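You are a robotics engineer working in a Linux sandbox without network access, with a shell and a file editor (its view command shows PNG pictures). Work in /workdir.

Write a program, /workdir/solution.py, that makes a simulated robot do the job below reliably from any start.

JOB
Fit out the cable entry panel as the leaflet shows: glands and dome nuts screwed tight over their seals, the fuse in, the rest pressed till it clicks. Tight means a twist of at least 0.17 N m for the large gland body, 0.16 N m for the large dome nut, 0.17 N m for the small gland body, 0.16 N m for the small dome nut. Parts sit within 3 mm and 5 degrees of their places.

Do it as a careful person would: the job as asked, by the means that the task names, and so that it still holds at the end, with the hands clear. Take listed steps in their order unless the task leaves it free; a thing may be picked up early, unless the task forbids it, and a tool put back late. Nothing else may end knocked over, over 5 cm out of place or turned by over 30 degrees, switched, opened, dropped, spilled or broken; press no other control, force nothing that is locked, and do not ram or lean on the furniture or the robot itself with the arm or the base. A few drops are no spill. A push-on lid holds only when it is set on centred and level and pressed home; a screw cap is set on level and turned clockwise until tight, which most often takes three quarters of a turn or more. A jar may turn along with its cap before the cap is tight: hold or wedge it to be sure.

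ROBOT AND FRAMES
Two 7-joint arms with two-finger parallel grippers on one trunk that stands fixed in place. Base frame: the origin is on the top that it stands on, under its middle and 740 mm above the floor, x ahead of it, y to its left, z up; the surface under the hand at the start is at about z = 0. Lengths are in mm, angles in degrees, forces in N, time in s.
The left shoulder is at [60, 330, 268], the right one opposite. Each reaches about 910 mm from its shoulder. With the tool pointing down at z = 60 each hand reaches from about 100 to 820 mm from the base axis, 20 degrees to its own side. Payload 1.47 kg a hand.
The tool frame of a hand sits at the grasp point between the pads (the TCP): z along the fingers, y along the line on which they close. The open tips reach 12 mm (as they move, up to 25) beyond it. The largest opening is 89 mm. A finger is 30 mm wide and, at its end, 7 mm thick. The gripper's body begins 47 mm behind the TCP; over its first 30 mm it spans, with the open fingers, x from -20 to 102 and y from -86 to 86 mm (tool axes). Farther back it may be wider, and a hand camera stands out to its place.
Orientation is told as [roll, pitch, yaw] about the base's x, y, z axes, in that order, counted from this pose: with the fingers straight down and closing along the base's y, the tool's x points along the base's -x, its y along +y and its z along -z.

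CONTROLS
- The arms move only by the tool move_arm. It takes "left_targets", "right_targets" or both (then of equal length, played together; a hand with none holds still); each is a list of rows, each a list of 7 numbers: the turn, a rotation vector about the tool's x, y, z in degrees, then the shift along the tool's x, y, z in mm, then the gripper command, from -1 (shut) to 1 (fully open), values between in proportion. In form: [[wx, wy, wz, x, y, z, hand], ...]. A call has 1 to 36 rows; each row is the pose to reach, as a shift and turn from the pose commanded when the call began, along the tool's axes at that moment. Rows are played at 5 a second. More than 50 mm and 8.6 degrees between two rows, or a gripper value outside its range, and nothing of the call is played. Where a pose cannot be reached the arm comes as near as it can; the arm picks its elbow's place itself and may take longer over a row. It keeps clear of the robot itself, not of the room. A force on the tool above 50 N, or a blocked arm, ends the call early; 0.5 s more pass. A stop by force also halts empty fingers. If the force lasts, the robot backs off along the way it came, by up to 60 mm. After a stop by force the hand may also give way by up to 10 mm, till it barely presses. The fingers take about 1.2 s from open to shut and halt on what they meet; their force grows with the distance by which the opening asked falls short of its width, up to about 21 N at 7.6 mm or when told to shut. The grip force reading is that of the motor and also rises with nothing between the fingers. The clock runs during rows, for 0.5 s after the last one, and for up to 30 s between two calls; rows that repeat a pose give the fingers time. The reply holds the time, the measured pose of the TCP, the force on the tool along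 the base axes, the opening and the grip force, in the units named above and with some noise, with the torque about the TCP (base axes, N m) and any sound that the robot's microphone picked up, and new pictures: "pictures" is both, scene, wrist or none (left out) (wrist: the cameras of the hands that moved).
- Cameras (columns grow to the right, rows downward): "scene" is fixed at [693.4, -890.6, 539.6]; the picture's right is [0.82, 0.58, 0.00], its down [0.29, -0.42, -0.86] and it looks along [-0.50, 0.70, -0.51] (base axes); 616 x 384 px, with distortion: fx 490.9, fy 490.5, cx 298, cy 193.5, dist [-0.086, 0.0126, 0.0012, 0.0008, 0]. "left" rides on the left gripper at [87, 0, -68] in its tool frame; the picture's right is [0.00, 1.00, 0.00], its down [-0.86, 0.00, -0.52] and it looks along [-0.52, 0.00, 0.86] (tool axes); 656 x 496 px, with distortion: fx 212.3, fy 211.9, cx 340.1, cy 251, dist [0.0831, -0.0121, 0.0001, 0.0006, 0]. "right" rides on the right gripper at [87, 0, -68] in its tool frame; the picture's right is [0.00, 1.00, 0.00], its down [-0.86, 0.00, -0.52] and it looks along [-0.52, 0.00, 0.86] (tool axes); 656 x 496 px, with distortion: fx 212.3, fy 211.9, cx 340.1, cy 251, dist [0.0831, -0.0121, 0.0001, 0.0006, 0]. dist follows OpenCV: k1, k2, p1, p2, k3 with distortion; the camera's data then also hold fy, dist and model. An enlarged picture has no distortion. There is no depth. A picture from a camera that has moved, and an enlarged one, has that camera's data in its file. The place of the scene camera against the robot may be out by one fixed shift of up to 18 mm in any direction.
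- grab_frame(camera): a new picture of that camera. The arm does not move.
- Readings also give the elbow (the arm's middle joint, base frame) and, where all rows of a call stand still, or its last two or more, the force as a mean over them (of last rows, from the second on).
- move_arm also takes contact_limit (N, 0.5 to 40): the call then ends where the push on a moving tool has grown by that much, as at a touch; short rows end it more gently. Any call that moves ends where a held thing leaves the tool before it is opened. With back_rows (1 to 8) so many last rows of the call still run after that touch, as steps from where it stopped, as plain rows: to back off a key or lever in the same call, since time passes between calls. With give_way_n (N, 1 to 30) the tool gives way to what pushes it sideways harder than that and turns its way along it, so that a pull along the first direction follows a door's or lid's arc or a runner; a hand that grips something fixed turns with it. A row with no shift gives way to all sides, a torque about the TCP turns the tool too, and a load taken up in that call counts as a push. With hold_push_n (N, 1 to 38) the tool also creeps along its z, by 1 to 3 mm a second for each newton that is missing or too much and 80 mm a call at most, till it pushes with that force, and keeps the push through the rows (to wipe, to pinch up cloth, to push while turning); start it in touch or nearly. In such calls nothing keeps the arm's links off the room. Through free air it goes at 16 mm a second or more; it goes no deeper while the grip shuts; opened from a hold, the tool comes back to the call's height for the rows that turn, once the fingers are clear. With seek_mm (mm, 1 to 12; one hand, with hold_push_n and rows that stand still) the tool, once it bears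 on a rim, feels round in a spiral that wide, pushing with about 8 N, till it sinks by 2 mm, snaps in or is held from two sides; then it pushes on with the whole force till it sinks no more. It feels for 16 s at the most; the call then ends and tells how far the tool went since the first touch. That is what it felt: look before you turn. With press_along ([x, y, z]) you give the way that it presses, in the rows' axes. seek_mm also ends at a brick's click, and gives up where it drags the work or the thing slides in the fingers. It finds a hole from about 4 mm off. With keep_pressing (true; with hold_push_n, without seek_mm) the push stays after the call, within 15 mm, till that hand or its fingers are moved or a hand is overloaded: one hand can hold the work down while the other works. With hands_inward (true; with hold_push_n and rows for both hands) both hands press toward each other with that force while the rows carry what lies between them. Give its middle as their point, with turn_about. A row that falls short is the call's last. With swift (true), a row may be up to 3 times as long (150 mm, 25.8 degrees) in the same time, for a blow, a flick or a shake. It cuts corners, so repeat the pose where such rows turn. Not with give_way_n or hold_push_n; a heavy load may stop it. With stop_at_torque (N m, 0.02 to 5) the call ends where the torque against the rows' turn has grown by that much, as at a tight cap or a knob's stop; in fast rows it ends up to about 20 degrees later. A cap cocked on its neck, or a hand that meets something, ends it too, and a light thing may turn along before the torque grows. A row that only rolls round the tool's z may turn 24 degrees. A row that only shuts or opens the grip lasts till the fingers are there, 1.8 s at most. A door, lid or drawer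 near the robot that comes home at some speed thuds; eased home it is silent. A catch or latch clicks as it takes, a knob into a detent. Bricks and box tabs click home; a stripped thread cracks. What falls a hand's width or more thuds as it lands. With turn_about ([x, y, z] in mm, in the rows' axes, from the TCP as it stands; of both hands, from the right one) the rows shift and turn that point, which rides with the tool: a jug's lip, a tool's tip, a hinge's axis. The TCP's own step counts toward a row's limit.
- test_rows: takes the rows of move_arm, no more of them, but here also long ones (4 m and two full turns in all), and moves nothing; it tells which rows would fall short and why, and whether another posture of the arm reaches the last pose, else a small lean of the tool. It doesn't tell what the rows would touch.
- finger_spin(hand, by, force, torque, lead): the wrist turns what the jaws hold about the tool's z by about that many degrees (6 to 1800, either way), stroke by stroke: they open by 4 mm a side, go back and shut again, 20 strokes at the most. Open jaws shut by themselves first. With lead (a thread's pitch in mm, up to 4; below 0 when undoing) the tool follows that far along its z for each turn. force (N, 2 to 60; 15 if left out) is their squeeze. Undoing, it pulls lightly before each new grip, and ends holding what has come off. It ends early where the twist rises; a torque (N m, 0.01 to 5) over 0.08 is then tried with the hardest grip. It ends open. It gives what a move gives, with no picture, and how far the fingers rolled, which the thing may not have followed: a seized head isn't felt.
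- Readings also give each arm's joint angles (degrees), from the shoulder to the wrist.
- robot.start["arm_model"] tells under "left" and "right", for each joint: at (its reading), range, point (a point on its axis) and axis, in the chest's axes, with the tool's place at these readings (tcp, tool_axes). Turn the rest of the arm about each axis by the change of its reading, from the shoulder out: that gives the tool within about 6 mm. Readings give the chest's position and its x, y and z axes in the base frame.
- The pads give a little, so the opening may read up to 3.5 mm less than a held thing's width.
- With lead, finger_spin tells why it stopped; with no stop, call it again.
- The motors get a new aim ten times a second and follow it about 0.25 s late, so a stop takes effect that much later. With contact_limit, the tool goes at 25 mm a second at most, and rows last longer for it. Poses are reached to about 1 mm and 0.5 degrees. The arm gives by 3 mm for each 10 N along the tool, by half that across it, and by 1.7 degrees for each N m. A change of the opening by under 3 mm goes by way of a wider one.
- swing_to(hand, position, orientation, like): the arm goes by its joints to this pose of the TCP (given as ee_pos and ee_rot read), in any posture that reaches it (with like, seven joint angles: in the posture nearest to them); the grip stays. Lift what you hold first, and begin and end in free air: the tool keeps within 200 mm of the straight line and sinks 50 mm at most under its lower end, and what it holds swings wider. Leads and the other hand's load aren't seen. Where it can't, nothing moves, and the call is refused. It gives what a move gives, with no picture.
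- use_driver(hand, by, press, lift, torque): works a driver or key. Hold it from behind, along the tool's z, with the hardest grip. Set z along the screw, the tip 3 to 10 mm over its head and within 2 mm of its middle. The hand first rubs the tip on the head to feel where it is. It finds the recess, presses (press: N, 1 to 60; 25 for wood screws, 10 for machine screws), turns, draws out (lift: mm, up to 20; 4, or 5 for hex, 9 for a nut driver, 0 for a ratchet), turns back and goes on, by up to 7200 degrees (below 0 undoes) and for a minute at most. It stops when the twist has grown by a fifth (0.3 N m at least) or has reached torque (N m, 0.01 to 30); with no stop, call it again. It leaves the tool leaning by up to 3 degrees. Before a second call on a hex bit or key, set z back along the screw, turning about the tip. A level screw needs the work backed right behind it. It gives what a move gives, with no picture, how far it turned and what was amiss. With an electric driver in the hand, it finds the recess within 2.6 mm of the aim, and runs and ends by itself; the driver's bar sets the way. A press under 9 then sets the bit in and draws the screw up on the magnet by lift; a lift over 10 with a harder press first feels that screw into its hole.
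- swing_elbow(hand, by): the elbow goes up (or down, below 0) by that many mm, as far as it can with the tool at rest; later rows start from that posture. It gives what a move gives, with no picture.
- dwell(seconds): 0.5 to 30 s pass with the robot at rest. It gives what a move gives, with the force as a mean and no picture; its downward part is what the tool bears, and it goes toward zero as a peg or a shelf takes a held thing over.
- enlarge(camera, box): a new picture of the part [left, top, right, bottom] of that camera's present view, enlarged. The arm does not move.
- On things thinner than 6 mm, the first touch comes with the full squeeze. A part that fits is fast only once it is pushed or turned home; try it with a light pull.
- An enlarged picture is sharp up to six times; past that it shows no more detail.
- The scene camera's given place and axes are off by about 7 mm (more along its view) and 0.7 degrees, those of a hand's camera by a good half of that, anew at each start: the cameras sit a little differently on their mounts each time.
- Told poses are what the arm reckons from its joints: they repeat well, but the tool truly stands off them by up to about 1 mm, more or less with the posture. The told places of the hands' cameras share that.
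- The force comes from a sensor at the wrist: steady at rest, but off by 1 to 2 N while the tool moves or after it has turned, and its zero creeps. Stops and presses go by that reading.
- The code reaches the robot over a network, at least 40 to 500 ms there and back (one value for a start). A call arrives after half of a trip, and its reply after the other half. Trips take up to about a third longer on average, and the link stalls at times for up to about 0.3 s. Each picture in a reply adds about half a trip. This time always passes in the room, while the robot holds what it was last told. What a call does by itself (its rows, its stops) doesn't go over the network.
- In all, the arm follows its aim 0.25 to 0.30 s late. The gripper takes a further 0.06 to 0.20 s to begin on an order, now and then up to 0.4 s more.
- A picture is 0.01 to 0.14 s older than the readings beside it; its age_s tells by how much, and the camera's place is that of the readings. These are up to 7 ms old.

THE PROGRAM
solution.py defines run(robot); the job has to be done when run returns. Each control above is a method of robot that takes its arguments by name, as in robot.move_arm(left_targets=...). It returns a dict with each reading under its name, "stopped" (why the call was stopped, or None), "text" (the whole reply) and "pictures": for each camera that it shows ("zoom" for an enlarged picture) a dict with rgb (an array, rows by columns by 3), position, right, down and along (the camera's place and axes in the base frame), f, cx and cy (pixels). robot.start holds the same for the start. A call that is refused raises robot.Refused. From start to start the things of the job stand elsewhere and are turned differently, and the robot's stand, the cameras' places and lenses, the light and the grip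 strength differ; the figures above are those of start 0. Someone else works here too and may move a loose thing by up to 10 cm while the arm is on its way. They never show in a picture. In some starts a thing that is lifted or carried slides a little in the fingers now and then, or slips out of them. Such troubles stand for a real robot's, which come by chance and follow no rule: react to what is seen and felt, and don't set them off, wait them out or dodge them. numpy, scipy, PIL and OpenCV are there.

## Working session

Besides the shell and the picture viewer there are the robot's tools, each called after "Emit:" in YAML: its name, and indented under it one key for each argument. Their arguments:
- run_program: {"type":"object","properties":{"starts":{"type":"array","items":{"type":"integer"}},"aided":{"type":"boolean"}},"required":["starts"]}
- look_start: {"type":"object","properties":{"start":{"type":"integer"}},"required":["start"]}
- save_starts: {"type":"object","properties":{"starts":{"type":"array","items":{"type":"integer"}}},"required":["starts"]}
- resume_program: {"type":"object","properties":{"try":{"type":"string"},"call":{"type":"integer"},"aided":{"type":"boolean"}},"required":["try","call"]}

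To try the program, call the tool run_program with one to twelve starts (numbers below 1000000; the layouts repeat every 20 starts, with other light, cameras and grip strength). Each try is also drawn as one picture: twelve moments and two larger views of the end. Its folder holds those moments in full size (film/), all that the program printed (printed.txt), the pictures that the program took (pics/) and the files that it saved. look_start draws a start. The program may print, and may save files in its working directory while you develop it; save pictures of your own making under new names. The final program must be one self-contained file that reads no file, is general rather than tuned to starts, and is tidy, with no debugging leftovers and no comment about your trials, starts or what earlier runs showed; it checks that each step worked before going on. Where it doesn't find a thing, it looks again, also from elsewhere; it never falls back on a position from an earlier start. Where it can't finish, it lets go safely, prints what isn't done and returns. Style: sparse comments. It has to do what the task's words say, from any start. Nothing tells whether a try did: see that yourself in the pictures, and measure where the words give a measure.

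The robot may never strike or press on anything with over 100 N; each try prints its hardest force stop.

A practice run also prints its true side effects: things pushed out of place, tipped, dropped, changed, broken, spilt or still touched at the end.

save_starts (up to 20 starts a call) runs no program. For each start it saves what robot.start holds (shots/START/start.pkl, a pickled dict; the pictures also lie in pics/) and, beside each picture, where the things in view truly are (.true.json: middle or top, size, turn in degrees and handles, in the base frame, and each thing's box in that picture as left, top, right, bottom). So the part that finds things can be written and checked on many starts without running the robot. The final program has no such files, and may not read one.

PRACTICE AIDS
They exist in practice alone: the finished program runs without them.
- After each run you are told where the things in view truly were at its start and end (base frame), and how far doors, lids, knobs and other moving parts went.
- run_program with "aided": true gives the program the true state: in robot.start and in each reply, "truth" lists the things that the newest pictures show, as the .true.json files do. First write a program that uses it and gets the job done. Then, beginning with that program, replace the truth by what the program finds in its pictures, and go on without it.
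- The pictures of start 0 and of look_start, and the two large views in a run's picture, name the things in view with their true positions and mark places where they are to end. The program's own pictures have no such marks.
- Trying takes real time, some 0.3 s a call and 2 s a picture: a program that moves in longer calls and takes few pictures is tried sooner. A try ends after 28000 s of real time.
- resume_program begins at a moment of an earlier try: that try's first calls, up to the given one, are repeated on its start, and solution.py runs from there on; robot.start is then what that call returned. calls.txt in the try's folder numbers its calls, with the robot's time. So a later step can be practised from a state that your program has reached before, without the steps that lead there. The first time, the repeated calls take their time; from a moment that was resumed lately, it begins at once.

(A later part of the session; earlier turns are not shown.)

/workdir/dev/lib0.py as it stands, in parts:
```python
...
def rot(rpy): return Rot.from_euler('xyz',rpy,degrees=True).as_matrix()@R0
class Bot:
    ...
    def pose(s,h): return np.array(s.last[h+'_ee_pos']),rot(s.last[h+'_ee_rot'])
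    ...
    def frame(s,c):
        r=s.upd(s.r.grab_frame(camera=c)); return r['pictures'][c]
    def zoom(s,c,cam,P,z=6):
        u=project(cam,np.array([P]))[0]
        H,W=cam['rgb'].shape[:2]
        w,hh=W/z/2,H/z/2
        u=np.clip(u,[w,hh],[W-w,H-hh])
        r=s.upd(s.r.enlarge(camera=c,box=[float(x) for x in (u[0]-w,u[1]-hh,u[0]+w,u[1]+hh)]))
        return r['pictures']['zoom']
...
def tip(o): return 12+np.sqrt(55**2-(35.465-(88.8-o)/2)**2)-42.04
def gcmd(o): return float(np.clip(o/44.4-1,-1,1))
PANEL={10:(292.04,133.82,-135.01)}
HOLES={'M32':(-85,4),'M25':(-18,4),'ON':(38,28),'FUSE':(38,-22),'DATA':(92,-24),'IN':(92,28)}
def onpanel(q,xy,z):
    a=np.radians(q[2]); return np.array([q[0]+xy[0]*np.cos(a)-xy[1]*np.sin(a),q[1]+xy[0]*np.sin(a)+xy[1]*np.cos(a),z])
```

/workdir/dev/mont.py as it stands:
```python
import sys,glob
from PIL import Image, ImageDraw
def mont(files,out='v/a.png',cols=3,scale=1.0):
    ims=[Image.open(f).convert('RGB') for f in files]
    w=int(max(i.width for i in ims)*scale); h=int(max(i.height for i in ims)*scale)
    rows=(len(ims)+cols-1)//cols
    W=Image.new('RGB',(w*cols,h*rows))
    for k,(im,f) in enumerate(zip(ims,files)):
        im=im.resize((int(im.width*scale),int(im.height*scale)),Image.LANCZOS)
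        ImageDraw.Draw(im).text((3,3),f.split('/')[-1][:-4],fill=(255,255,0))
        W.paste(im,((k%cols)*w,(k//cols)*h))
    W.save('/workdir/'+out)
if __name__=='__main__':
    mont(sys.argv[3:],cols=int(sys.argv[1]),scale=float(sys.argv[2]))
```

Emit:
run_program:
  starts: [10]

```text
start 10: the program ran to its end; ended at 60 s after 58 calls; force stops 0; side effects: none; picture: runs/006_start10/film.png
truly, at the start (base frame, mm): red gland seal middle [442.0, 122.0, 11.0], turned -152.0 degrees; blue gland seal middle [474.0, 359.0, 11.0], turned -150.0 degrees; fuse middle [268.0, -44.0, 20.0], turned -156.0 degrees; large gland body middle [293.0, 322.0, 16.0], turned -117.0 degrees; large dome nut middle [473.0, 199.0, 11.0], turned -79.0 degrees; small gland body middle [461.0, 302.0, 16.0], turned -128.0 degrees; small dome nut middle [575.0, 349.0, 11.0], turned -87.0 degrees; mains inlet middle [141.0, 28.0, 14.0], turned -74.0 degrees; green indicator middle [231.0, -60.0, 22.0], turned -156.0 degrees; white grommet middle [182.0, -159.0, 9.0], turned -104.0 degrees; fuse holder middle [304.0, -28.0, 20.0], turned -156.0 degrees; fuse cap middle [170.0, -80.0, 7.0], turned -158.0 degrees; leaflet middle [561.0, -20.0, 133.0], turned -126.0 degrees; parts block middle [268.0, -44.0, 8.0], turned -156.0 degrees
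truly, at the end (base frame, mm): red gland seal middle [442.0, 122.0, 11.0], turned -152.0 degrees; blue gland seal middle [474.0, 359.0, 11.0], turned -150.0 degrees; fuse middle [268.0, -44.0, 20.0], turned -156.0 degrees; large gland body middle [293.0, 322.0, 16.0], turned -117.0 degrees; large dome nut middle [473.0, 199.0, 11.0], turned -79.0 degrees; small gland body middle [461.0, 302.0, 16.0], turned -128.0 degrees; small dome nut middle [575.0, 349.0, 11.0], turned -87.0 degrees; mains inlet middle [141.0, 28.0, 14.0], turned -74.0 degrees; green indicator middle [231.0, -60.0, 22.0], turned -156.0 degrees; white grommet middle [182.0, -159.0, 9.0], turned -104.0 degrees; fuse holder middle [304.0, -28.0, 20.0], turned -156.0 degrees; fuse cap middle [170.0, -80.0, 7.0], turned -158.0 degrees; leaflet middle [561.0, -20.0, 133.0], turned -126.0 degrees; parts block middle [268.0, -44.0, 8.0], turned -156.0 degrees
[0. 0. 0.] 21.1 0.81
[0, -0.3, 0] (0, 0, 0) 1 0 [0. 0. 0.] [0. 0. 0.] 22.0 1.32
[0, -0.3, 0] (0, 0, 0) 1 0 [0. 0. 0.] [0. 0. 0.] 22.9 0.79
[0, -0.3, 0] (0, 0, 0) 1 0 [ 0.04 -1.48 -0.3 ] [-0.  -0.1 -0. ] 23.7 0.76
[0, -0.3, 0] (0, 0, 0) 1 0 [ 0.13  0.04 -0.  ] [0.  0.1 0. ] 24.5 0.77
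[0, 1, 0] (0, 0, 0) 1 0 [-0.17  1.43  0.3 ] [0. 0. 0.] 25.4 0.8
[0, 1, 0] (0, 0, 0) 1 0 [0.  0.  0.1] [-0.  -0.1 -0. ] 26.2 0.76
[0, -1, 0] (0, 0, 0) 1 0 [0. 0. 0.] [0.  0.1 0. ] 27.1 1.35
[0, -1, 0] (0, 0, 0) 1 0 [-0.1  -1.52  0.  ] [-0.  -0.1 -0. ] 28.0 0.79
[0, 0, 0] [0.3, 0, 0] 1 0 [ 0.05  0.09 -0.  ] [ 0.3  0.5 -0. ] 28.8 0.89
[0, 0, 0] [0.3, 0, 0] 1 0 [0.13 0.04 0.1 ] [ 0.3 -0.4  0. ] 29.7 0.56
[0, 0, 0] [-0.3, 0, 0] 1 0 [-0.22  0.    0.  ] [-0.3  0.3 -0. ] 30.5 0.6
[0, 0, 0] [-0.3, 0, 0] 1 0 [ 0.09 -0.05  0.  ] [0. 0. 0.] 31.4 0.69
[0, 0, 40] (0, 0, 0) 2 0 [-0.25  0.3  39.1 ] [-0.3 -0.4  0. ] 32.5 1.55
[0, 0, 0] (0, 0, 0) 1 0 [ 0.09 -0.05  0.1 ] [-0.1  0.1  0. ] 33.3 0.78
[0, 0, 0] (0, 0, 0) 1 0 [-0.04  0.13  0.  ] [0. 0. 0.] 34.2 0.81
[0, 0, -40] (0, 0, 0) 2 0 [ -0.27  -0.2  -39.8 ] [0. 0. 0.] 35.2 0.94
[0, 0, 0] (0, 0, 0) 1 0 [0.05 0.09 0.2 ] [0. 0. 0.] 36.1 0.59
[0, 0, 0] (0, 0, 0) 1 0 [0. 0. 0.] [0. 0. 0.] 37.0 0.63
[0, 0, 40] (0, 0, 0) 2 0 [ 0.54  0.06 39.2 ] [ 0.1 -0.1 -0. ] 38.0 1.36
[0, 0, 0] (0, 0, 0) 1 0 [0.  0.  0.3] [-0.1  0.1  0. ] 38.9 0.58
[0, 0, 0] (0, 0, 0) 1 0 [-0.04  0.13 -0.1 ] [0. 0. 0.] 39.8 0.54
[0, 0, -40] (0, 0, 0) 2 0 [  0.17  -0.2  -40.2 ] [-0.1 -0.   0.1] 40.9 0.79
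[0, 0, 0] (0, 0, 0) 1 0 [-0.22  0.22  0.5 ] [ 0.1  0.  -0.1] 41.7 0.6
[0, 0, 0] (0, 0, 0) 1 0 [-0.05 -0.09  0.  ] [0. 0. 0.] 42.6 0.68
[40, 0, 0] (0, 0, 0) 2 0 [40.56 -0.06  0.26] [-0.  -0.2 -0. ] 43.7 1.55
[0, 0, 0] (0, 0, 0) 1 0 [-0.4  -0.13  0.  ] [0.  0.2 0. ] 44.6 0.82
[0, 0, 0] (0, 0, 0) 1 0 [0. 0. 0.] [0. 0. 0.] 45.4 0.75
[-40, 0, 0] (0, 0, 0) 2 0 [-40.12   0.06  -0.56] [-0.   0.1  0. ] 46.5 0.99
[0, 0, 0] (0, 0, 0) 1 0 [-0.09 -0.18  0.3 ] [ 0.  -0.1 -0. ] 47.3 0.78
[0, 0, 0] (0, 0, 0) 1 0 [ 0.04  0.09 -0.1 ] [0. 0. 0.] 48.2 0.77
[390.  328.1 187.3] [-0.2351 -0.4643 -0.8538] 1.7067303657531738
[390.  328.1 187.3] [-0.2351 -0.4643 -0.8539] 0.9627161026000977
[390.  328.1 187.3] [-0.2351 -0.4643 -0.8539] 0.8515207767486572
[390.  328.1 187.3] [-0.2351 -0.4643 -0.8538] 0.8648383617401123
[390.  328.1 187.3] [-0.2351 -0.4644 -0.8538] 0.8037307262420654
dict_keys(['stopped', 'text', '3.36 times; it has an f, cx and cy of its own', 'pictures']) 0.8655781745910645
7.332550764083862
```

```bash
cd /workdir; cut -c1-170 runs/006_start10/printed.txt | head -48
```

```text
go [350 250 120] -> t 3.8 [350.1, 249.9, 119.7] [0.0, -0.2, -117.0] F [-0.4, 0.0, 0.2] M [0.01, -0.04, 0.03] o 88.8 0.1 q7 64.5 None ["left joints allow a turn about the 
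[0, 0, 0] (0, 0, 0) 1 0 [ 0.09 -0.05 -0.1 ] [-0.  -0.  -0.1] 4.7 0.8
[0, 0, 0] (0, 0, 0) 1 0 [0. 0. 0.] [0. 0. 0.] 5.5 0.81
[0, 0, 0] (0, 0, 0) 1 0 [0. 0. 0.] [0. 0. 0.] 6.5 1.49
[0, 0, 0] (0, 0, 0) 1 0 [-0.09  0.05  0.  ] [0. 0. 0.] 7.3 0.82
[0.3, 0, 0] (0, 0, 0) 1 0 [ 0.09 -0.05 -0.  ] [0. 0. 0.] 8.2 0.76
[0.3, 0, 0] (0, 0, 0) 1 0 [0. 0. 0.] [0. 0. 0.] 9.0 0.81
[0.3, 0, 0] (0, 0, 0) 1 0 [1.3  0.13 0.1 ] [-0.  -0.1 -0. ] 9.9 0.71
[0.3, 0, 0] (0, 0, 0) 1 0 [-0.09  0.05  0.  ] [0. 0. 0.] 10.7 0.66
[-0.3, 0, 0] (0, 0, 0) 1 0 [0. 0. 0.] [0.  0.1 0. ] 11.6 1.31
[-0.3, 0, 0] (0, 0, 0) 1 0 [-1.3  -0.13  0.2 ] [0. 0. 0.] 12.4 0.82
[-0.3, 0, 0] (0, 0, 0) 1 0 [ 0.09 -0.05 -0.  ] [0. 0. 0.] 13.3 0.8
[-0.3, 0, 0] (0, 0, 0) 1 0 [0. 0. 0.] [0. 0. 0.] 14.1 0.77
[1, 0, 0] (0, 0, 0) 1 0 [ 1.43  0.17 -0.4 ] [-0.  -0.1 -0. ] 15.0 0.78
[1, 0, 0] (0, 0, 0) 1 0 [-0.13 -0.04  0.  ] [0.  0.1 0. ] 16.0 0.9
[-1, 0, 0] (0, 0, 0) 1 0 [0. 0. 0.] [0. 0. 0.] 16.9 1.33
[-1, 0, 0] (0, 0, 0) 1 0 [-1.43  0.05  0.1 ] [0. 0. 0.] 17.7 0.79
[0, 0.3, 0] (0, 0, 0) 1 0 [ 0.09 -0.05 -0.  ] [0. 0. 0.] 18.6 0.74
[0, 0.3, 0] (0, 0, 0) 1 0 [0. 0. 0.] [0. 0. 0.] 19.4 0.77
[0, 0.3, 0] (0, 0, 0) 1 0 [-0.13  1.3   0.3 ] [0. 0. 0.] 20.3 0.76
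[0, 0.3, 0] (0, 0, 0) 1 0 [0. 0. 0.] [0. 0. 0.] 21.1 0.81
[0, -0.3, 0] (0, 0, 0) 1 0 [0. 0. 0.] [0. 0. 0.] 22.0 1.32
[0, -0.3, 0] (0, 0, 0) 1 0 [0. 0. 0.] [0. 0. 0.] 22.9 0.79
[0, -0.3, 0] (0, 0, 0) 1 0 [ 0.04 -1.48 -0.3 ] [-0.  -0.1 -0. ] 23.7 0.76
[0, -0.3, 0] (0, 0, 0) 1 0 [ 0.13  0.04 -0.  ] [0.  0.1 0. ] 24.5 0.77
[0, 1, 0] (0, 0, 0) 1 0 [-0.17  1.43  0.3 ] [0. 0. 0.] 25.4 0.8
[0, 1, 0] (0, 0, 0) 1 0 [0.  0.  0.1] [-0.  -0.1 -0. ] 26.2 0.76
[0, -1, 0] (0, 0, 0) 1 0 [0. 0. 0.] [0.  0.1 0. ] 27.1 1.35
[0, -1, 0] (0, 0, 0) 1 0 [-0.1  -1.52  0.  ] [-0.  -0.1 -0. ] 28.0 0.79
[0, 0, 0] [0.3, 0, 0] 1 0 [ 0.05  0.09 -0.  ] [ 0.3  0.5 -0. ] 28.8 0.89
[0, 0, 0] [0.3, 0, 0] 1 0 [0.13 0.04 0.1 ] [ 0.3 -0.4  0. ] 29.7 0.56
[0, 0, 0] [-0.3, 0, 0] 1 0 [-0.22  0.    0.  ] [-0.3  0.3 -0. ] 30.5 0.6
[0, 0, 0] [-0.3, 0, 0] 1 0 [ 0.09 -0.05  0.  ] [0. 0. 0.] 31.4 0.69
[0, 0, 40] (0, 0, 0) 2 0 [-0.25  0.3  39.1 ] [-0.3 -0.4  0. ] 32.5 1.55
[0, 0, 0] (0, 0, 0) 1 0 [ 0.09 -0.05  0.1 ] [-0.1  0.1  0. ] 33.3 0.78
[0, 0, 0] (0, 0, 0) 1 0 [-0.04  0.13  0.  ] [0. 0. 0.] 34.2 0.81
[0, 0, -40] (0, 0, 0) 2 0 [ -0.27  -0.2  -39.8 ] [0. 0. 0.] 35.2 0.94
[0, 0, 0] (0, 0, 0) 1 0 [0.05 0.09 0.2 ] [0. 0. 0.] 36.1 0.59
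[0, 0, 0] (0, 0, 0) 1 0 [0. 0. 0.] [0. 0. 0.] 37.0 0.63
[0, 0, 40] (0, 0, 0) 2 0 [ 0.54  0.06 39.2 ] [ 0.1 -0.1 -0. ] 38.0 1.36
[0, 0, 0] (0, 0, 0) 1 0 [0.  0.  0.3] [-0.1  0.1  0. ] 38.9 0.58
[0, 0, 0] (0, 0, 0) 1 0 [-0.04  0.13 -0.1 ] [0. 0. 0.] 39.8 0.54
[0, 0, -40] (0, 0, 0) 2 0 [  0.17  -0.2  -40.2 ] [-0.1 -0.   0.1] 40.9 0.79
[0, 0, 0] (0, 0, 0) 1 0 [-0.22  0.22  0.5 ] [ 0.1  0.  -0.1] 41.7 0.6
[0, 0, 0] (0, 0, 0) 1 0 [-0.05 -0.09  0.  ] [0. 0. 0.] 42.6 0.68
[40, 0, 0] (0, 0, 0) 2 0 [40.56 -0.06  0.26] [-0.  -0.2 -0. ] 43.7 1.55
[0, 0, 0] (0, 0, 0) 1 0 [-0.4  -0.13  0.  ] [0.  0.2 0. ] 44.6 0.82
[0, 0, 0] (0, 0, 0) 1 0 [0. 0. 0.] [0. 0. 0.] 45.4 0.75
```

```bash
cd /workdir
tail -5 runs/005_start10/calls.txt
cat > dev/lib1.py <<'E'
class Bot(Bot):
    def __init__(s,robot):
        super().__init__(robot); s.cmd={}
    def rows(s,h,p,R,g=None,step=35,astep=8):
        p0,Ra=s.cmd.get(h) or s.pose(h)
        d=Ra.T@(np.array(p)-p0); w=Rot.from_matrix(Ra.T@R).as_rotvec(degrees=True)
        n=max(1,int(np.ceil(max(np.linalg.norm(d)/step,np.linalg.norm(w)/astep))))
        if g is not None: s.grip[h]=g
        return [[*map(float,w*k/n),*map(float,d*k/n),s.grip[h]] for k in range(1,n+1)]
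    def go(s,h,p,rpy=None,g=None,step=35,R=None,**kw):
        if R is None: R=rot(rpy) if rpy is not None else (s.cmd.get(h) or s.pose(h))[1]
        kw.setdefault('pictures','none')
        r=super().go(h,p,None,g,step,R,**kw)
        s.cmd[h]=None if r['stopped'] else (np.array(p,float),R)
        return r
    def call(s,h,name,**kw):
        s.cmd[h]=None
        return super().call(h,name,**kw)
    def push(s,h,F,n=5,**kw):
        return s.call(h,'move_arm',**{h+'_targets':[[0,0,0,0,0,0,s.grip[h]]]*n},hold_push_n=F,pictures='none',**kw)
    def say(s,h,a,b,r):
        extra=[l for l in r['text'].split('\n') if not l.startswith(('left_','right_','t:','chest','left joints','right joints','stopped'))]
        if isinstance(b,dict): b={k:v for k,v in b.items() if k not in('pictures','hand')}
        print(a,b,'>',r['t'],r[h+'_ee_pos'],r[h+'_ee_rot'],'F',r[h+'_contact_force'],'M',r[h+'_moment'],'o',r[h+'_opening'],r[h+'_finger_force'],(r['stopped'] or '')[:70],extra or '',flush=True)
    def tr(s,n):
        t=s.truth.get(n); print('   TRUTH',n,t and (t['centre'],t['yaw'],t['tilt'],t['foot_top_z']))
E
cat dev/lib0.py dev/lib1.py > solution.py; cat >> solution.py <<'E'
def run(robot):
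    b=Bot(robot); q=PANEL[10]; h='left'; sc=b.frame('scene'); b.grip[h]=gcmd(56)
    p,R=b.pose(h); b.go(h,[p[0],p[1],130]); b.go(h,[p[0],p[1],130],[0,0,-150])
    # name, xy, yaw, width, tip z, hole, place yaw, hover foot z
    J=[('small gland body',(461,302),-128,30,10,'M25',-128,49),
       ('red gland seal',(442,122),-135,25,15,'M32',-135,72),
       ('blue gland seal',(474,359),-135,18,15,'M25',-135,72),
       ('large dome nut',(473,199),-79-60,37,2.5,'M32',-139,80),
       ('small dome nut',(575,349),-87,30,2.5,'M25',-127,80)]
    for n,xy,yaw,w,tz,hole,yaw2,fz in J:
        print('=====',n)
        z=tz+tip(w); Y=[0,0,yaw]; up=z+95
        b.go(h,[*xy,up],Y,g=gcmd(w+14)); b.go(h,[*xy,z+20],Y); b.go(h,[*xy,z],Y,step=10,contact_limit=8)
        b.go(h,[*xy,z],Y,g=-1); z=b.pose(h)[0][2]
        r=b.go(h,[*xy,up],Y,pictures='wrist'); p,R=b.pose(h); b.zoom(h,r['pictures'][h],p+R[:,2]*20,3.5); b.tr(n)
        H=onpanel(q,HOLES[hole],0)[:2]; Y=[0,0,yaw2]
        b.go(h,[*H,up],Y); b.go(h,[*H,z+fz],Y)
        b.go(h,[*H,z+fz-20],Y,step=2,contact_limit=4); print('foot',b.pose(h)[0][2]-z)
        b.push(h,8); print('foot',b.pose(h)[0][2]-z)
        b.zoom('scene',sc,[*H,65]); b.tr(n)
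        if 'seal' in n:
            p,R=b.pose(h); b.go(h,p,g=gcmd(w+12)); b.go(h,[*H,125],Y); b.zoom('scene',sc,[*H,65]); b.tr(n)
            b.go(h,[*H,110],Y,g=gcmd(w-12)); b.go(h,[*H,90],Y,step=2,contact_limit=4); b.push(h,12); b.zoom('scene',sc,[*H,65]); b.tr(n)
        else:
            for i in range(3):
                r=b.call(h,'finger_spin',hand=h,by=1800,lead=1.5,torque=0.25,force=20)
                if r['stopped']: break
            b.grip[h]=gcmd(r[h+'_opening'])
            b.zoom('scene',sc,[*H,65]); b.tr(n)
        b.go(h,[*H,135]); b.go(h,[*H,135],[0,0,-130])
E
```

```text
26 90.2 s enlarge
27 128.7 s finger_spin
28 128.8 s enlarge
29 141.8 s finger_spin
30 141.9 s enlarge
```

Emit:
resume_program:
  try: "005_start10"
  call: 30
  aided: true

```text
start 10: the program ran to its end; ended at 545 s after 91 calls; force stops 1, the hardest at 50 N; side effects: none; picture: runs/007_start10/film.png
truly, at the start (base frame, mm): red gland seal middle [442.0, 122.0, 11.0], turned -152.0 degrees; blue gland seal middle [474.0, 359.0, 11.0], turned -150.0 degrees; fuse middle [268.0, -44.0, 20.0], turned -156.0 degrees; large gland body middle [293.0, 322.0, 16.0], turned -117.0 degrees; large dome nut middle [473.0, 199.0, 11.0], turned -79.0 degrees; small gland body middle [461.0, 302.0, 16.0], turned -128.0 degrees; small dome nut middle [575.0, 349.0, 11.0], turned -87.0 degrees; mains inlet middle [141.0, 28.0, 14.0], turned -74.0 degrees; green indicator middle [231.0, -60.0, 22.0], turned -156.0 degrees; white grommet middle [182.0, -159.0, 9.0], turned -104.0 degrees; fuse holder middle [304.0, -28.0, 20.0], turned -156.0 degrees; fuse cap middle [170.0, -80.0, 7.0], turned -158.0 degrees; leaflet middle [561.0, -20.0, 133.0],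 turned -126.0 degrees; parts block middle [268.0, -44.0, 8.0], turned -156.0 degrees
truly, at the end (base frame, mm): red gland seal middle [354.0, 191.0, 66.0], turned -142.0 degrees; blue gland seal middle [307.0, 143.0, 66.0], turned -153.0 degrees; fuse middle [268.0, -44.0, 20.0], turned -156.0 degrees; large gland body middle [354.0, 190.0, 53.0], turned 72.0 degrees; large dome nut middle [354.0, 190.0, 72.0], turned 65.0 degrees; small gland body middle [307.0, 143.0, 53.0], turned 59.0 degrees; small dome nut middle [307.0, 143.0, 72.0], turned 177.0 degrees; mains inlet middle [141.0, 28.0, 14.0], turned -74.0 degrees; green indicator middle [231.0, -60.0, 22.0], turned -156.0 degrees; white grommet middle [182.0, -159.0, 9.0], turned -104.0 degrees; fuse holder middle [304.0, -28.0, 20.0], turned -156.0 degrees; fuse cap middle [170.0, -80.0, 7.0], turned -158.0 degrees; parts block middle [268.0, -44.0, 8.0], turned -156.0 degrees; leaflet middle [561.0, -20.0, 133.0], turned -126.0 degrees
74.9, 347.7, 47.7] [0.1, 0.0, -87.3] F [0.3, -0.3, -0.6] M [0.04, 0.05, -0.01] o 44.0 0.1  ['stops so far: 1, the hardest at 50 N']
go [575.  349.   27.1] > 424.0 [575.2, 347.8, 26.7] [0.2, 0.0, -87.3] F [-0.1, 0.2, -0.1] M [-0.02, -0.02, -0.01] o 44.0 0.1  ['stops so far: 1, the hardest at 50 N']
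go [575.  349.   27.1] > 425.5 [575.1, 347.8, 26.8] [0.2, 0.0, -87.3] F [-0.4, 0.2, 0.2] M [-0.04, -0.06, -0.01] o 30.4 28.3  ['stops so far: 1, the hardest at 50 N']
go [575.  349.  122.1] > 426.7 [575.0, 348.1, 122.2] [0.2, -0.1, -87.3] F [-0.2, 0.1, 0.5] M [-0.03, -0.04, -0.01] o 30.4 27.6  ['stops so far: 1, the hardest at 50 N']
   TRUTH small dome nut ([576.0, 349.0, 106.0], -87.0, 0, [95.0, 117.0])
go [307.6 143.7 122.1] > 429.8 [307.1, 143.3, 122.0] [-0.2, 0.0, -126.9] F [-0.4, 0.3, 0.0] M [-0.05, -0.06, 0.0] o 30.4 28.2  ['stops so far: 1, the hardest at 50 N']
go [307.6 143.7 106.8] > 430.6 [307.4, 143.8, 106.4] [-0.2, 0.0, -126.8] F [-0.2, 0.1, 0.4] M [0.0, -0.04, 0.0] o 30.4 27.6  ['stops so far: 1, the hardest at 50 N']
go [307.6 143.7  86.8] > 432.9 [308.1, 143.4, 95.2] [-0.2, 0.0, -126.9] F [-0.4, 0.3, 0.8] M [0.0, -0.02, 0.0] o 30.4 27.5 stopped in row 8 (left hand): the force on the tool changed by as much ['stops so far: 1, the hardest at 50 N']
foot 68.4
move_arm {'hold_push_n': 8} > 434.6 [308.5, 142.9, 95.1] [-0.1, -0.1, -126.9] F [-1.8, 1.2, 9.1] M [-0.02, 0.07, -0.01] o 30.4 28.0  ['stops so far: 1, the hardest at 50 N']
foot 68.3
   TRUTH small dome nut ([310.0, 144.0, 78.0], -127.0, 1, [68.0, 89.0])
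finger_spin {'by': 1800, 'lead': 1.5, 'torque': 0.25, 'force': 20} > 501.4 [306.4, 143.6, 91.3] [-0.1, 0.3, -18.0] F [-0.4, -0.1, -0.1] M [0.0, -0.07, -0.03] o 46.1 0.0  ['stops so far: 1, the hardest at 50 N', 'fingers rolled: 1150.0', 'strokes: 7']
finger_spin {'by': 1800, 'lead': 1.5, 'torque': 0.25, 'force': 20} > 538.9 [306.8, 143.5, 89.6] [0.4, -0.1, 57.0] F [-0.4, -0.1, -0.4] M [0.0, -0.06, -0.02] o 46.1 0.1 the twist at the wrist rose to the torque asked for ['stops so far: 1, the hardest at 50 N', 'fingers rolled: 309.0', 'strokes: 4']
   TRUTH small dome nut ([307.0, 143.0, 72.0], 177.0, 0, [62.0, 83.0])
go [307.6 143.7 135. ] > 540.1 [306.9, 144.5, 135.6] [0.1, 0.0, 56.9] F [0.2, 0.1, -0.2] M [-0.02, 0.03, -0.02] o 46.1 0.1  ['stops so far: 1, the hardest at 50 N']
go [307.6 143.7 135. ] > 545.1 [307.7, 143.9, 135.1] [0.0, -0.1, -129.9] F [-0.3, -0.1, -0.1] M [0.02, -0.04, -0.01] o 46.1 0.0  ['stops so far: 1, the hardest at 50 N']
```

```bash
cd /workdir; cat > dev/short.py <<'E'
import sys,re
for l in open(sys.argv[1]):
    l=l.rstrip()
    l=re.sub(r"'stops so far[^']*',? ?",'',l).replace('[]','').replace('stopped in row','STOP').replace(': the force on the tool changed by as much','')
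    if l.startswith('go') and 'STOP' not in l and "['" not in l: continue
    l=re.sub(r'^go \[[^]]*\] >','go',l)
    print(l.replace(', ',',')[:int(sys.argv[2]) if len(sys.argv)>2 else 260])
E
python3 dev/short.py runs/007_start10/printed.txt; python3 dev/mont.py 4 0.7 $(ls runs/007_start10/pics/*_zoom.png | tail -n +1 | tail -17)
```

```text
===== small gland body
   TRUTH small gland body ([462.0,301.0,111.0],-128.0,0,[95.0,126.0])
go 159.6 [306.7,143.8,78.9] [-0.4,-0.1,-128.0] F [-0.3,0.2,0.2] M [-0.03,-0.05,0.0] o 30.4 28.1 STOP 5 (left hand): the force on the tool passed its limit a 
foot 43.50000000000001
move_arm {'hold_push_n': 8} > 161.3 [306.8,143.7,78.1] [-0.3,0.0,-127.9] F [0.4,2.5,4.8] M [0.01,0.01,-0.03] o 30.4 27.9  
foot 42.699999999999996
   TRUTH small gland body ([307.0,143.0,58.0],-128.0,0,[42.0,73.0])
finger_spin {'by': 1800,'lead': 1.5,'torque': 0.25,'force': 20} > 228.7 [306.7,143.4,73.6] [0.0,0.2,-18.4] F [-0.1,0.5,-0.2] M [-0.1,-0.03,-0.03] o 45.6 0.1  ['fingers rolled: 1150.0','strokes: 7']
finger_spin {'by': 1800,'lead': 1.5,'torque': 0.25,'force': 20} > 253.1 [306.7,143.6,72.3] [0.0,0.1,53.8] F [0.0,0.3,0.0] M [-0.05,-0.01,-0.02] o 45.6 0.0 the twist at the wrist rose to the torque asked for ['fingers rolled: 85.0','strokes: 3']
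   TRUTH small gland body ([307.0,143.0,53.0],54.0,0,[37.0,68.0])
===== red gland seal
   TRUTH red gland seal ([443.0,121.0,106.0],-151.0,1,[94.0,117.0])
go 270.8 [354.1,190.9,107.6] [0.2,-0.1,-135.0] F [0.2,0.5,0.3] M [-0.1,0.09,0.0] o 23.9 28.1 STOP 4 (left hand) 
foot 67.3
move_arm {'hold_push_n': 8} > 272.4 [354.1,190.5,107.3] [0.1,0.0,-135.0] F [-3.8,0.9,7.8] M [0.04,0.14,0.04] o 23.9 28.0  
foot 67.0
   TRUTH red gland seal ([355.0,191.0,78.0],-151.0,1,[67.0,89.0])
   TRUTH red gland seal ([353.0,190.0,73.0],-152.0,15,[59.0,87.0])
go 277.8 [356.6,190.7,109.3] [-0.1,0.4,-135.0] F [3.1,-0.8,1.4] M [-0.04,-0.01,0.01] o 11.6 2.4 STOP 3 (left hand) 
move_arm {'hold_push_n': 12} > 279.4 [355.6,190.9,101.7] [-0.4,0.0,-135.0] F [-3.5,0.9,11.3] M [0.12,0.19,0.02] o 12.7 0.6  
   TRUTH red gland seal ([354.0,191.0,66.0],-148.0,0,[55.0,77.0])
===== blue gland seal
   TRUTH blue gland seal ([474.0,358.0,106.0],-150.0,1,[95.0,117.0])
go 293.1 [307.6,144.1,101.9] [0.4,-0.1,-135.2] F [-0.5,-0.1,-0.1] M [0.02,-0.04,-0.01] o 17.2 28.4 STOP 3 (left hand) 
foot 66.60000000000001
move_arm {'hold_push_n': 8} > 294.8 [307.5,143.9,101.7] [0.3,0.0,-135.2] F [-3.9,2.2,7.7] M [0.02,0.08,-0.01] o 17.2 27.3  
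foot 66.4
   TRUTH blue gland seal ([307.0,143.0,77.0],-150.0,1,[66.0,88.0])
   TRUTH blue gland seal ([307.0,143.0,66.0],-156.0,0,[55.0,77.0])
go 300.6 [307.5,144.4,101.7] [-0.2,0.2,-134.7] F [-0.2,0.6,0.7] M [-0.11,-0.02,0.0] o 4.8 0.1 STOP 5 (left hand) 
move_arm {'hold_push_n': 12} > 302.3 [307.8,144.2,101.7] [-0.3,0.2,-134.7] F [-3.2,2.8,8.9] M [-0.02,0.15,0.01] o 5.2 2.3  
   TRUTH blue gland seal ([307.0,143.0,66.0],-156.0,0,[55.0,77.0])
===== large dome nut
   TRUTH large dome nut ([474.0,198.0,104.0],-79.0,0,[94.0,115.0])
go 317.1 [353.9,190.8,92.7] [0.0,-0.5,-139.2] F [-1.6,-0.4,-0.4] M [-0.06,0.05,-0.01] o 37.2 27.5 STOP 6 (left hand) 
foot 68.6
move_arm {'hold_push_n': 8} > 318.8 [353.9,190.6,91.2] [0.0,-0.3,-139.2] F [-6.0,0.2,6.3] M [-0.03,0.23,-0.01] o 37.2 27.3  
foot 67.1
   TRUTH large dome nut ([355.0,190.0,78.0],-79.0,0,[67.0,88.0])
finger_spin {'by': 1800,'lead': 1.5,'torque': 0.25,'force': 20} > 386.9 [354.9,190.2,87.6] [0.1,0.2,0.9] F [0.1,-0.5,-0.5] M [0.05,0.01,-0.03] o 56.8 0.0  ['fingers rolled: 1120.0','strokes: 7']
finger_spin {'by': 1800,'lead': 1.5,'torque': 0.25,'force': 20} > 412.8 [353.8,190.8,87.6] [0.5,-0.1,65.6] F [0.2,-0.1,-0.3] M [0.01,0.03,-0.02] o 56.8 0.1 the twist at the wrist rose to the torque asked for ['fingers rolled: 138.0','strokes: 3']
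   TRUTH large dome nut ([354.0,190.0,72.0],65.0,0,[62.0,83.0])
===== small dome nut
   TRUTH small dome nut ([576.0,349.0,106.0],-87.0,0,[95.0,117.0])
go 432.9 [308.1,143.4,95.2] [-0.2,0.0,-126.9] F [-0.4,0.3,0.8] M [0.0,-0.02,0.0] o 30.4 27.5 STOP 8 (left hand) 
foot 68.4
move_arm {'hold_push_n': 8} > 434.6 [308.5,142.9,95.1] [-0.1,-0.1,-126.9] F [-1.8,1.2,9.1] M [-0.02,0.07,-0.01] o 30.4 28.0  
foot 68.3
   TRUTH small dome nut ([310.0,144.0,78.0],-127.0,1,[68.0,89.0])
finger_spin {'by': 1800,'lead': 1.5,'torque': 0.25,'force': 20} > 501.4 [306.4,143.6,91.3] [-0.1,0.3,-18.0] F [-0.4,-0.1,-0.1] M [0.0,-0.07,-0.03] o 46.1 0.0  ['fingers rolled: 1150.0','strokes: 7']
finger_spin {'by': 1800,'lead': 1.5,'torque': 0.25,'force': 20} > 538.9 [306.8,143.5,89.6] [0.4,-0.1,57.0] F [-0.4,-0.1,-0.4] M [0.0,-0.06,-0.02] o 46.1 0.1 the twist at the wrist rose to the torque asked for ['fingers rolled: 309.0','strokes: 4']
   TRUTH small dome nut ([307.0,143.0,72.0],177.0,0,[62.0,83.0])
```

View /workdir/v/a.png

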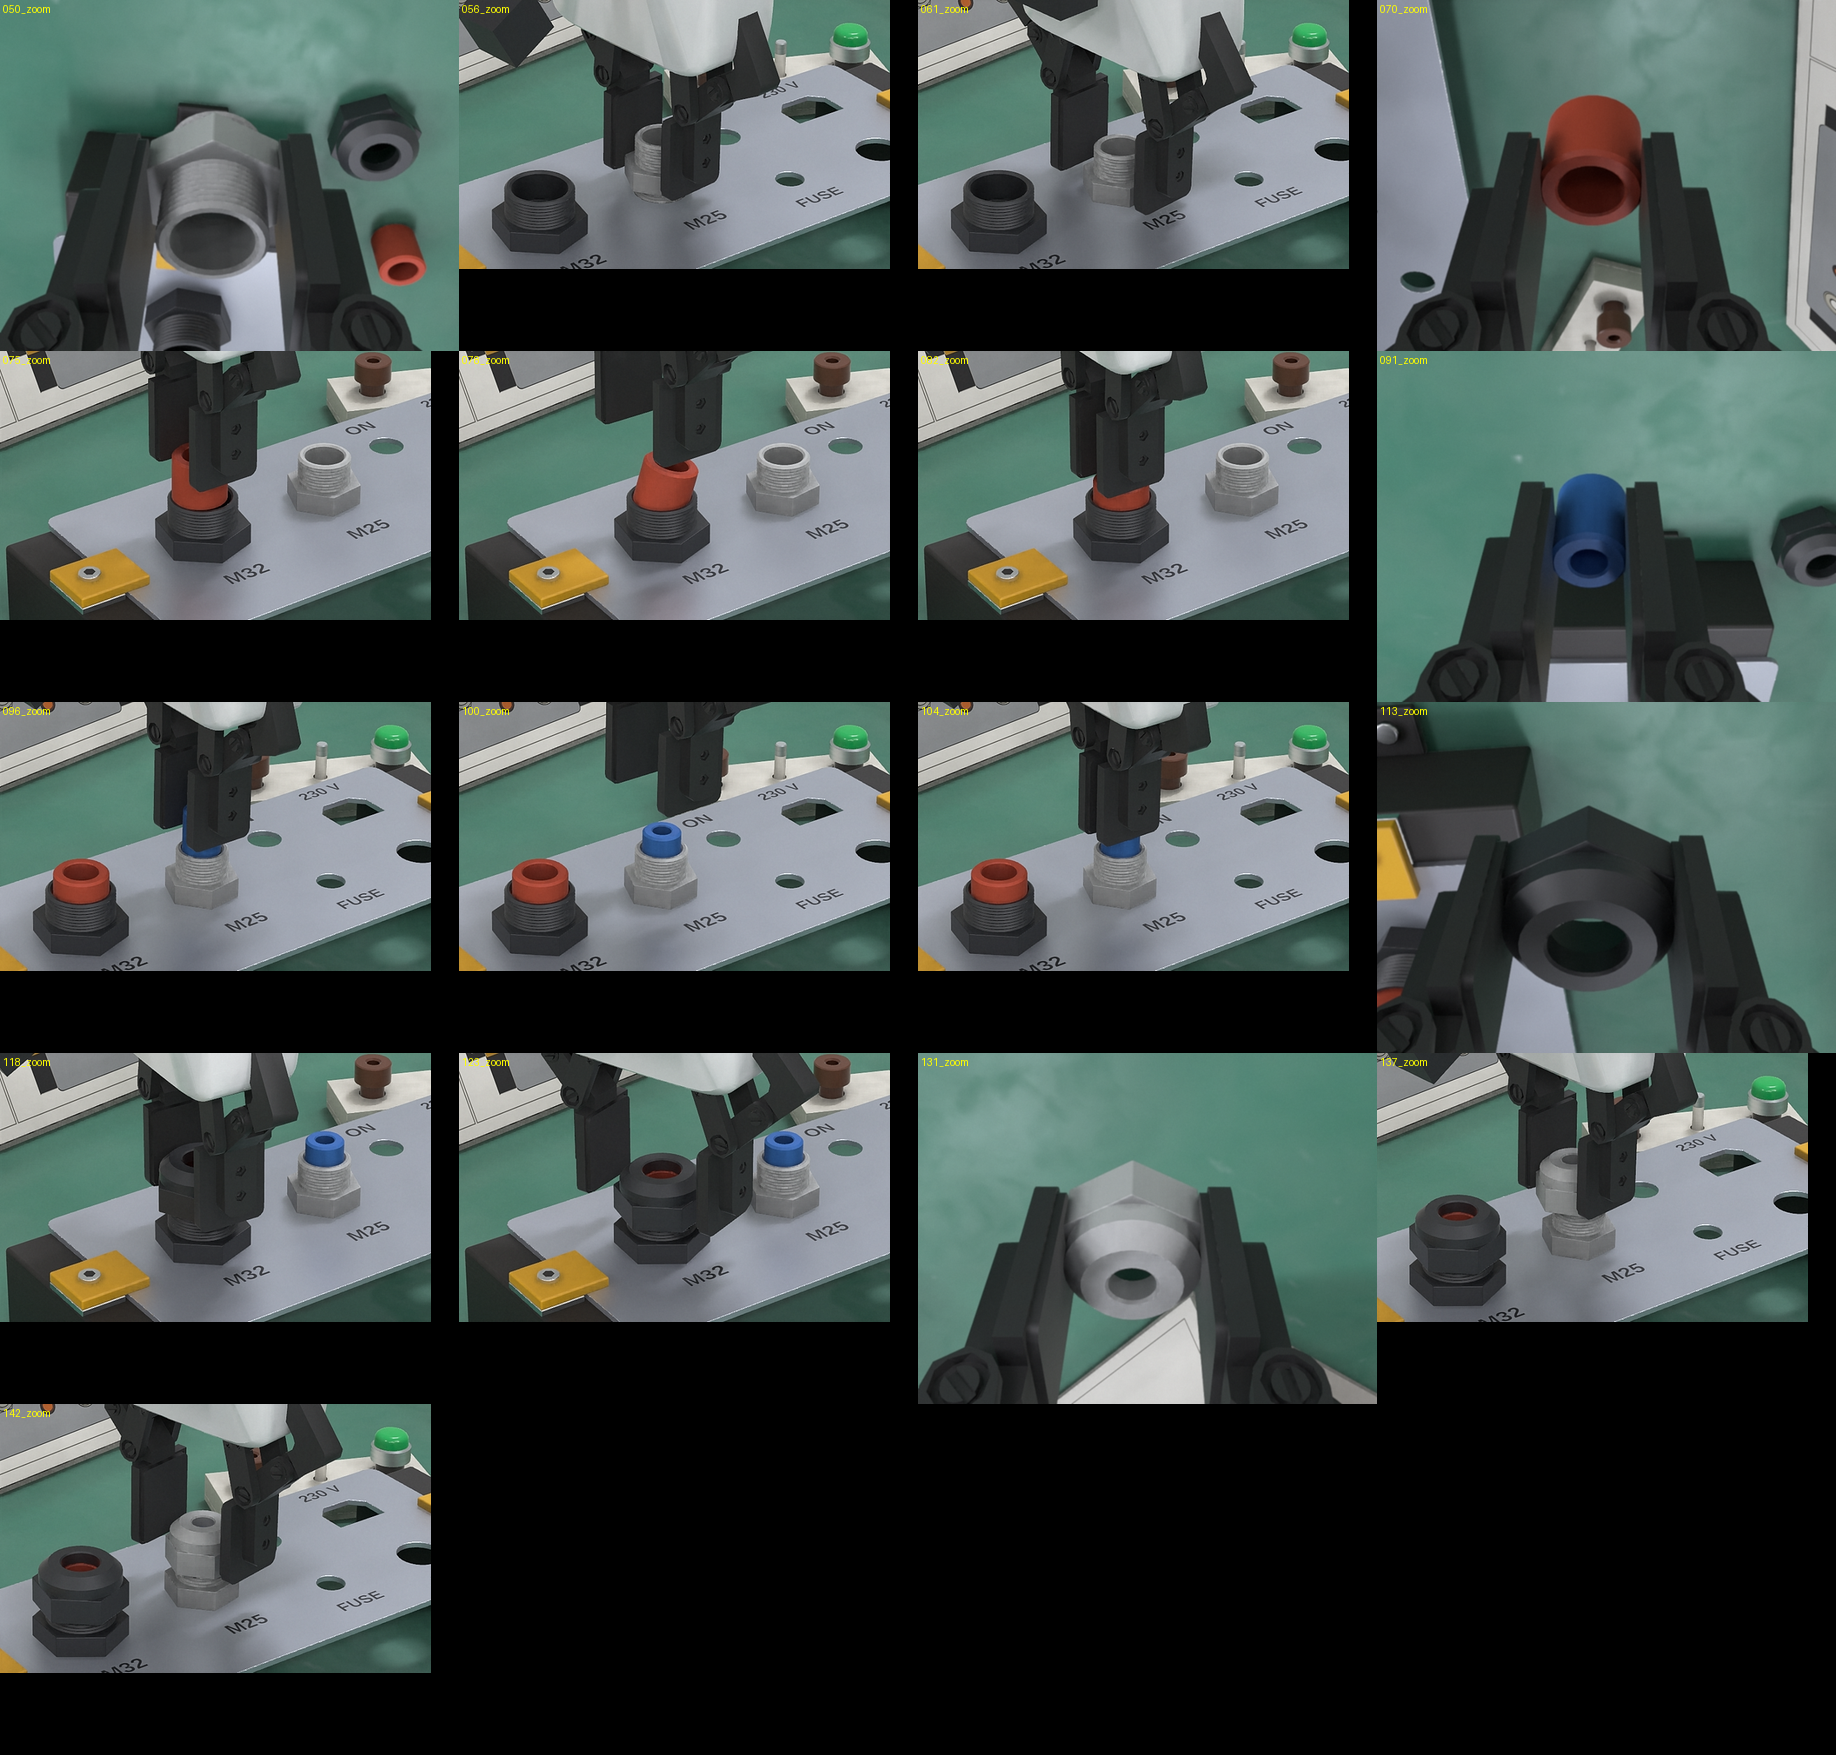

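```bash
cd /workdir; grep "passed its" runs/007_start10/printed.txt | cut -c1-400; grep -n finger_spin runs/007_start10/calls.txt; tail -2 runs/007_start10/calls.txt
cat dev/lib0.py dev/lib1.py > solution.py; cat >> solution.py <<'E'
def run(robot):
    b=Bot(robot); q=PANEL[10]; h='left'; sc=b.frame('scene'); b.grip[h]=gcmd(56); n='large gland body'
    b.tr(n)
    for i in range(3):
        b.call(h,'dwell',seconds=15); b.tr(n)
    b.go(h,b.pose(h)[0],g=-1); b.tr(n)
    for i in range(12):
        b.call(h,'move_arm',left_targets=[[0,0,1.5,0,0,0,-1]]*3,pictures='none'); b.tr(n)
        if abs(b.last['left_moment'][2])>0.42: break
    b.go(h,b.pose(h)[0],g=gcmd(50)); b.tr(n)
    b.call(h,'dwell',seconds=10); b.tr(n)
E
```

```text
go [307.6 143.7  64.4] > 159.6 [306.7, 143.8, 78.9] [-0.4, -0.1, -128.0] F [-0.3, 0.2, 0.2] M [-0.03, -0.05, 0.0] o 30.4 28.1 stopped in row 5 (left hand): the force on the tool passed its limit a ['stops so far: 1, the hardest at 50 N']
25:25 90.1 s finger_spin
27:27 128.7 s finger_spin
29:29 141.8 s finger_spin
45:45 228.7 s finger_spin
46:46 253.1 s finger_spin
101:101 386.9 s finger_spin
102:102 412.8 s finger_spin
117:117 501.4 s finger_spin
118:118 538.9 s finger_spin
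120 540.1 s move_arm
121 545.1 s move_arm
```

Emit:
resume_program:
  try: "005_start10"
  call: 30
  aided: true

```text
start 10: the program ran to its end; ended at 205 s after 9 calls; force stops 0; side effects: none; picture: runs/008_start10/film.png
truly, at the start (base frame, mm): red gland seal middle [442.0, 122.0, 11.0], turned -152.0 degrees; blue gland seal middle [474.0, 359.0, 11.0], turned -150.0 degrees; fuse middle [268.0, -44.0, 20.0], turned -156.0 degrees; large gland body middle [293.0, 322.0, 16.0], turned -117.0 degrees; large dome nut middle [473.0, 199.0, 11.0], turned -79.0 degrees; small gland body middle [461.0, 302.0, 16.0], turned -128.0 degrees; small dome nut middle [575.0, 349.0, 11.0], turned -87.0 degrees; mains inlet middle [141.0, 28.0, 14.0], turned -74.0 degrees; green indicator middle [231.0, -60.0, 22.0], turned -156.0 degrees; white grommet middle [182.0, -159.0, 9.0], turned -104.0 degrees; fuse holder middle [304.0, -28.0, 20.0], turned -156.0 degrees; fuse cap middle [170.0, -80.0, 7.0], turned -158.0 degrees; leaflet middle [561.0, -20.0, 133.0], turned -126.0 degrees; parts block middle [268.0, -44.0, 8.0], turned -156.0 degrees
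truly, at the end (base frame, mm): red gland seal middle [442.0, 122.0, 11.0], turned -152.0 degrees; blue gland seal middle [474.0, 359.0, 11.0], turned -150.0 degrees; fuse middle [268.0, -44.0, 20.0], turned -156.0 degrees; large gland body middle [354.0, 190.0, 53.0], turned 63.0 degrees; large dome nut middle [473.0, 199.0, 11.0], turned -79.0 degrees; small gland body middle [461.0, 302.0, 16.0], turned -128.0 degrees; small dome nut middle [575.0, 349.0, 11.0], turned -87.0 degrees; mains inlet middle [141.0, 28.0, 14.0], turned -74.0 degrees; green indicator middle [231.0, -60.0, 22.0], turned -156.0 degrees; white grommet middle [182.0, -159.0, 9.0], turned -104.0 degrees; fuse holder middle [304.0, -28.0, 20.0], turned -156.0 degrees; fuse cap middle [170.0, -80.0, 7.0], turned -158.0 degrees; parts block middle [268.0, -44.0, 8.0], turned -156.0 degrees; leaflet middle [561.0, -20.0, 133.0], turned -126.0 degrees
   TRUTH large gland body ([354.0, 190.0, 53.0], 65.0, 0, [37.0, 68.0])
dwell {'seconds': 15} > 157.8 [354.3, 191.3, 69.9] [1.2, 0.6, 124.9] F [-0.2, -0.6, 0.1] M [0.09, -0.02, -0.02] o 55.6 0.1  
   TRUTH large gland body ([354.0, 190.0, 53.0], 65.0, 0, [37.0, 68.0])
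dwell {'seconds': 15} > 173.4 [354.3, 191.3, 69.9] [1.2, 0.6, 124.9] F [0.2, -0.7, 0.1] M [0.1, 0.03, -0.02] o 55.6 0.1  
   TRUTH large gland body ([354.0, 190.0, 53.0], 65.0, 0, [37.0, 68.0])
dwell {'seconds': 15} > 189.0 [354.3, 191.3, 69.9] [1.2, 0.6, 124.9] F [0.2, -0.3, 0.0] M [0.04, 0.03, -0.02] o 55.6 0.0  
   TRUTH large gland body ([354.0, 190.0, 53.0], 65.0, 0, [37.0, 68.0])
go [354.3 191.3  69.9] > 190.4 [354.3, 191.3, 69.9] [1.2, 0.6, 124.9] F [0.2, -0.2, 0.1] M [0.03, 0.06, -0.02] o 37.2 28.0  
   TRUTH large gland body ([354.0, 190.0, 53.0], 65.0, 0, [37.0, 68.0])
move_arm {} > 191.7 [354.3, 191.2, 69.9] [1.2, 0.5, 123.9] F [0.3, -1.1, -0.3] M [0.11, 0.07, 0.25] o 37.2 28.0  
   TRUTH large gland body ([354.0, 190.0, 53.0], 64.0, 0, [37.0, 68.0])
move_arm {} > 192.9 [354.3, 191.2, 69.9] [1.2, 0.5, 123.2] F [-0.3, -1.6, -0.2] M [0.06, 0.03, 0.76] o 37.7 28.2  
   TRUTH large gland body ([354.0, 190.0, 53.0], 63.0, 0, [37.0, 68.0])
go [354.3 191.2  69.9] > 194.2 [354.4, 191.2, 69.9] [1.2, 0.5, 121.7] F [0.0, -0.5, 0.1] M [0.08, 0.0, -0.02] o 50.8 0.0  
   TRUTH large gland body ([354.0, 190.0, 53.0], 63.0, 0, [37.0, 68.0])
dwell {'seconds': 10} > 204.8 [354.3, 191.2, 69.9] [1.2, 0.5, 121.7] F [0.2, -0.7, -0.2] M [0.11, 0.02, -0.02] o 50.8 0.0  
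   TRUTH large gland body ([354.0, 190.0, 53.0], 63.0, 0, [37.0, 68.0])
```

```bash
cd /workdir; python3 dev/short.py runs/008_start10/printed.txt | head -16
```

```text
   TRUTH large gland body ([354.0,190.0,53.0],65.0,0,[37.0,68.0])
dwell {'seconds': 15} > 157.8 [354.3,191.3,69.9] [1.2,0.6,124.9] F [-0.2,-0.6,0.1] M [0.09,-0.02,-0.02] o 55.6 0.1
   TRUTH large gland body ([354.0,190.0,53.0],65.0,0,[37.0,68.0])
dwell {'seconds': 15} > 173.4 [354.3,191.3,69.9] [1.2,0.6,124.9] F [0.2,-0.7,0.1] M [0.1,0.03,-0.02] o 55.6 0.1
   TRUTH large gland body ([354.0,190.0,53.0],65.0,0,[37.0,68.0])
dwell {'seconds': 15} > 189.0 [354.3,191.3,69.9] [1.2,0.6,124.9] F [0.2,-0.3,0.0] M [0.04,0.03,-0.02] o 55.6 0.0
   TRUTH large gland body ([354.0,190.0,53.0],65.0,0,[37.0,68.0])
   TRUTH large gland body ([354.0,190.0,53.0],65.0,0,[37.0,68.0])
move_arm {} > 191.7 [354.3,191.2,69.9] [1.2,0.5,123.9] F [0.3,-1.1,-0.3] M [0.11,0.07,0.25] o 37.2 28.0
   TRUTH large gland body ([354.0,190.0,53.0],64.0,0,[37.0,68.0])
move_arm {} > 192.9 [354.3,191.2,69.9] [1.2,0.5,123.2] F [-0.3,-1.6,-0.2] M [0.06,0.03,0.76] o 37.7 28.2
   TRUTH large gland body ([354.0,190.0,53.0],63.0,0,[37.0,68.0])
   TRUTH large gland body ([354.0,190.0,53.0],63.0,0,[37.0,68.0])
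dwell {'seconds': 10} > 204.8 [354.3,191.2,69.9] [1.2,0.5,121.7] F [0.2,-0.7,-0.2] M [0.11,0.02,-0.02] o 50.8 0.0
   TRUTH large gland body ([354.0,190.0,53.0],63.0,0,[37.0,68.0])
```

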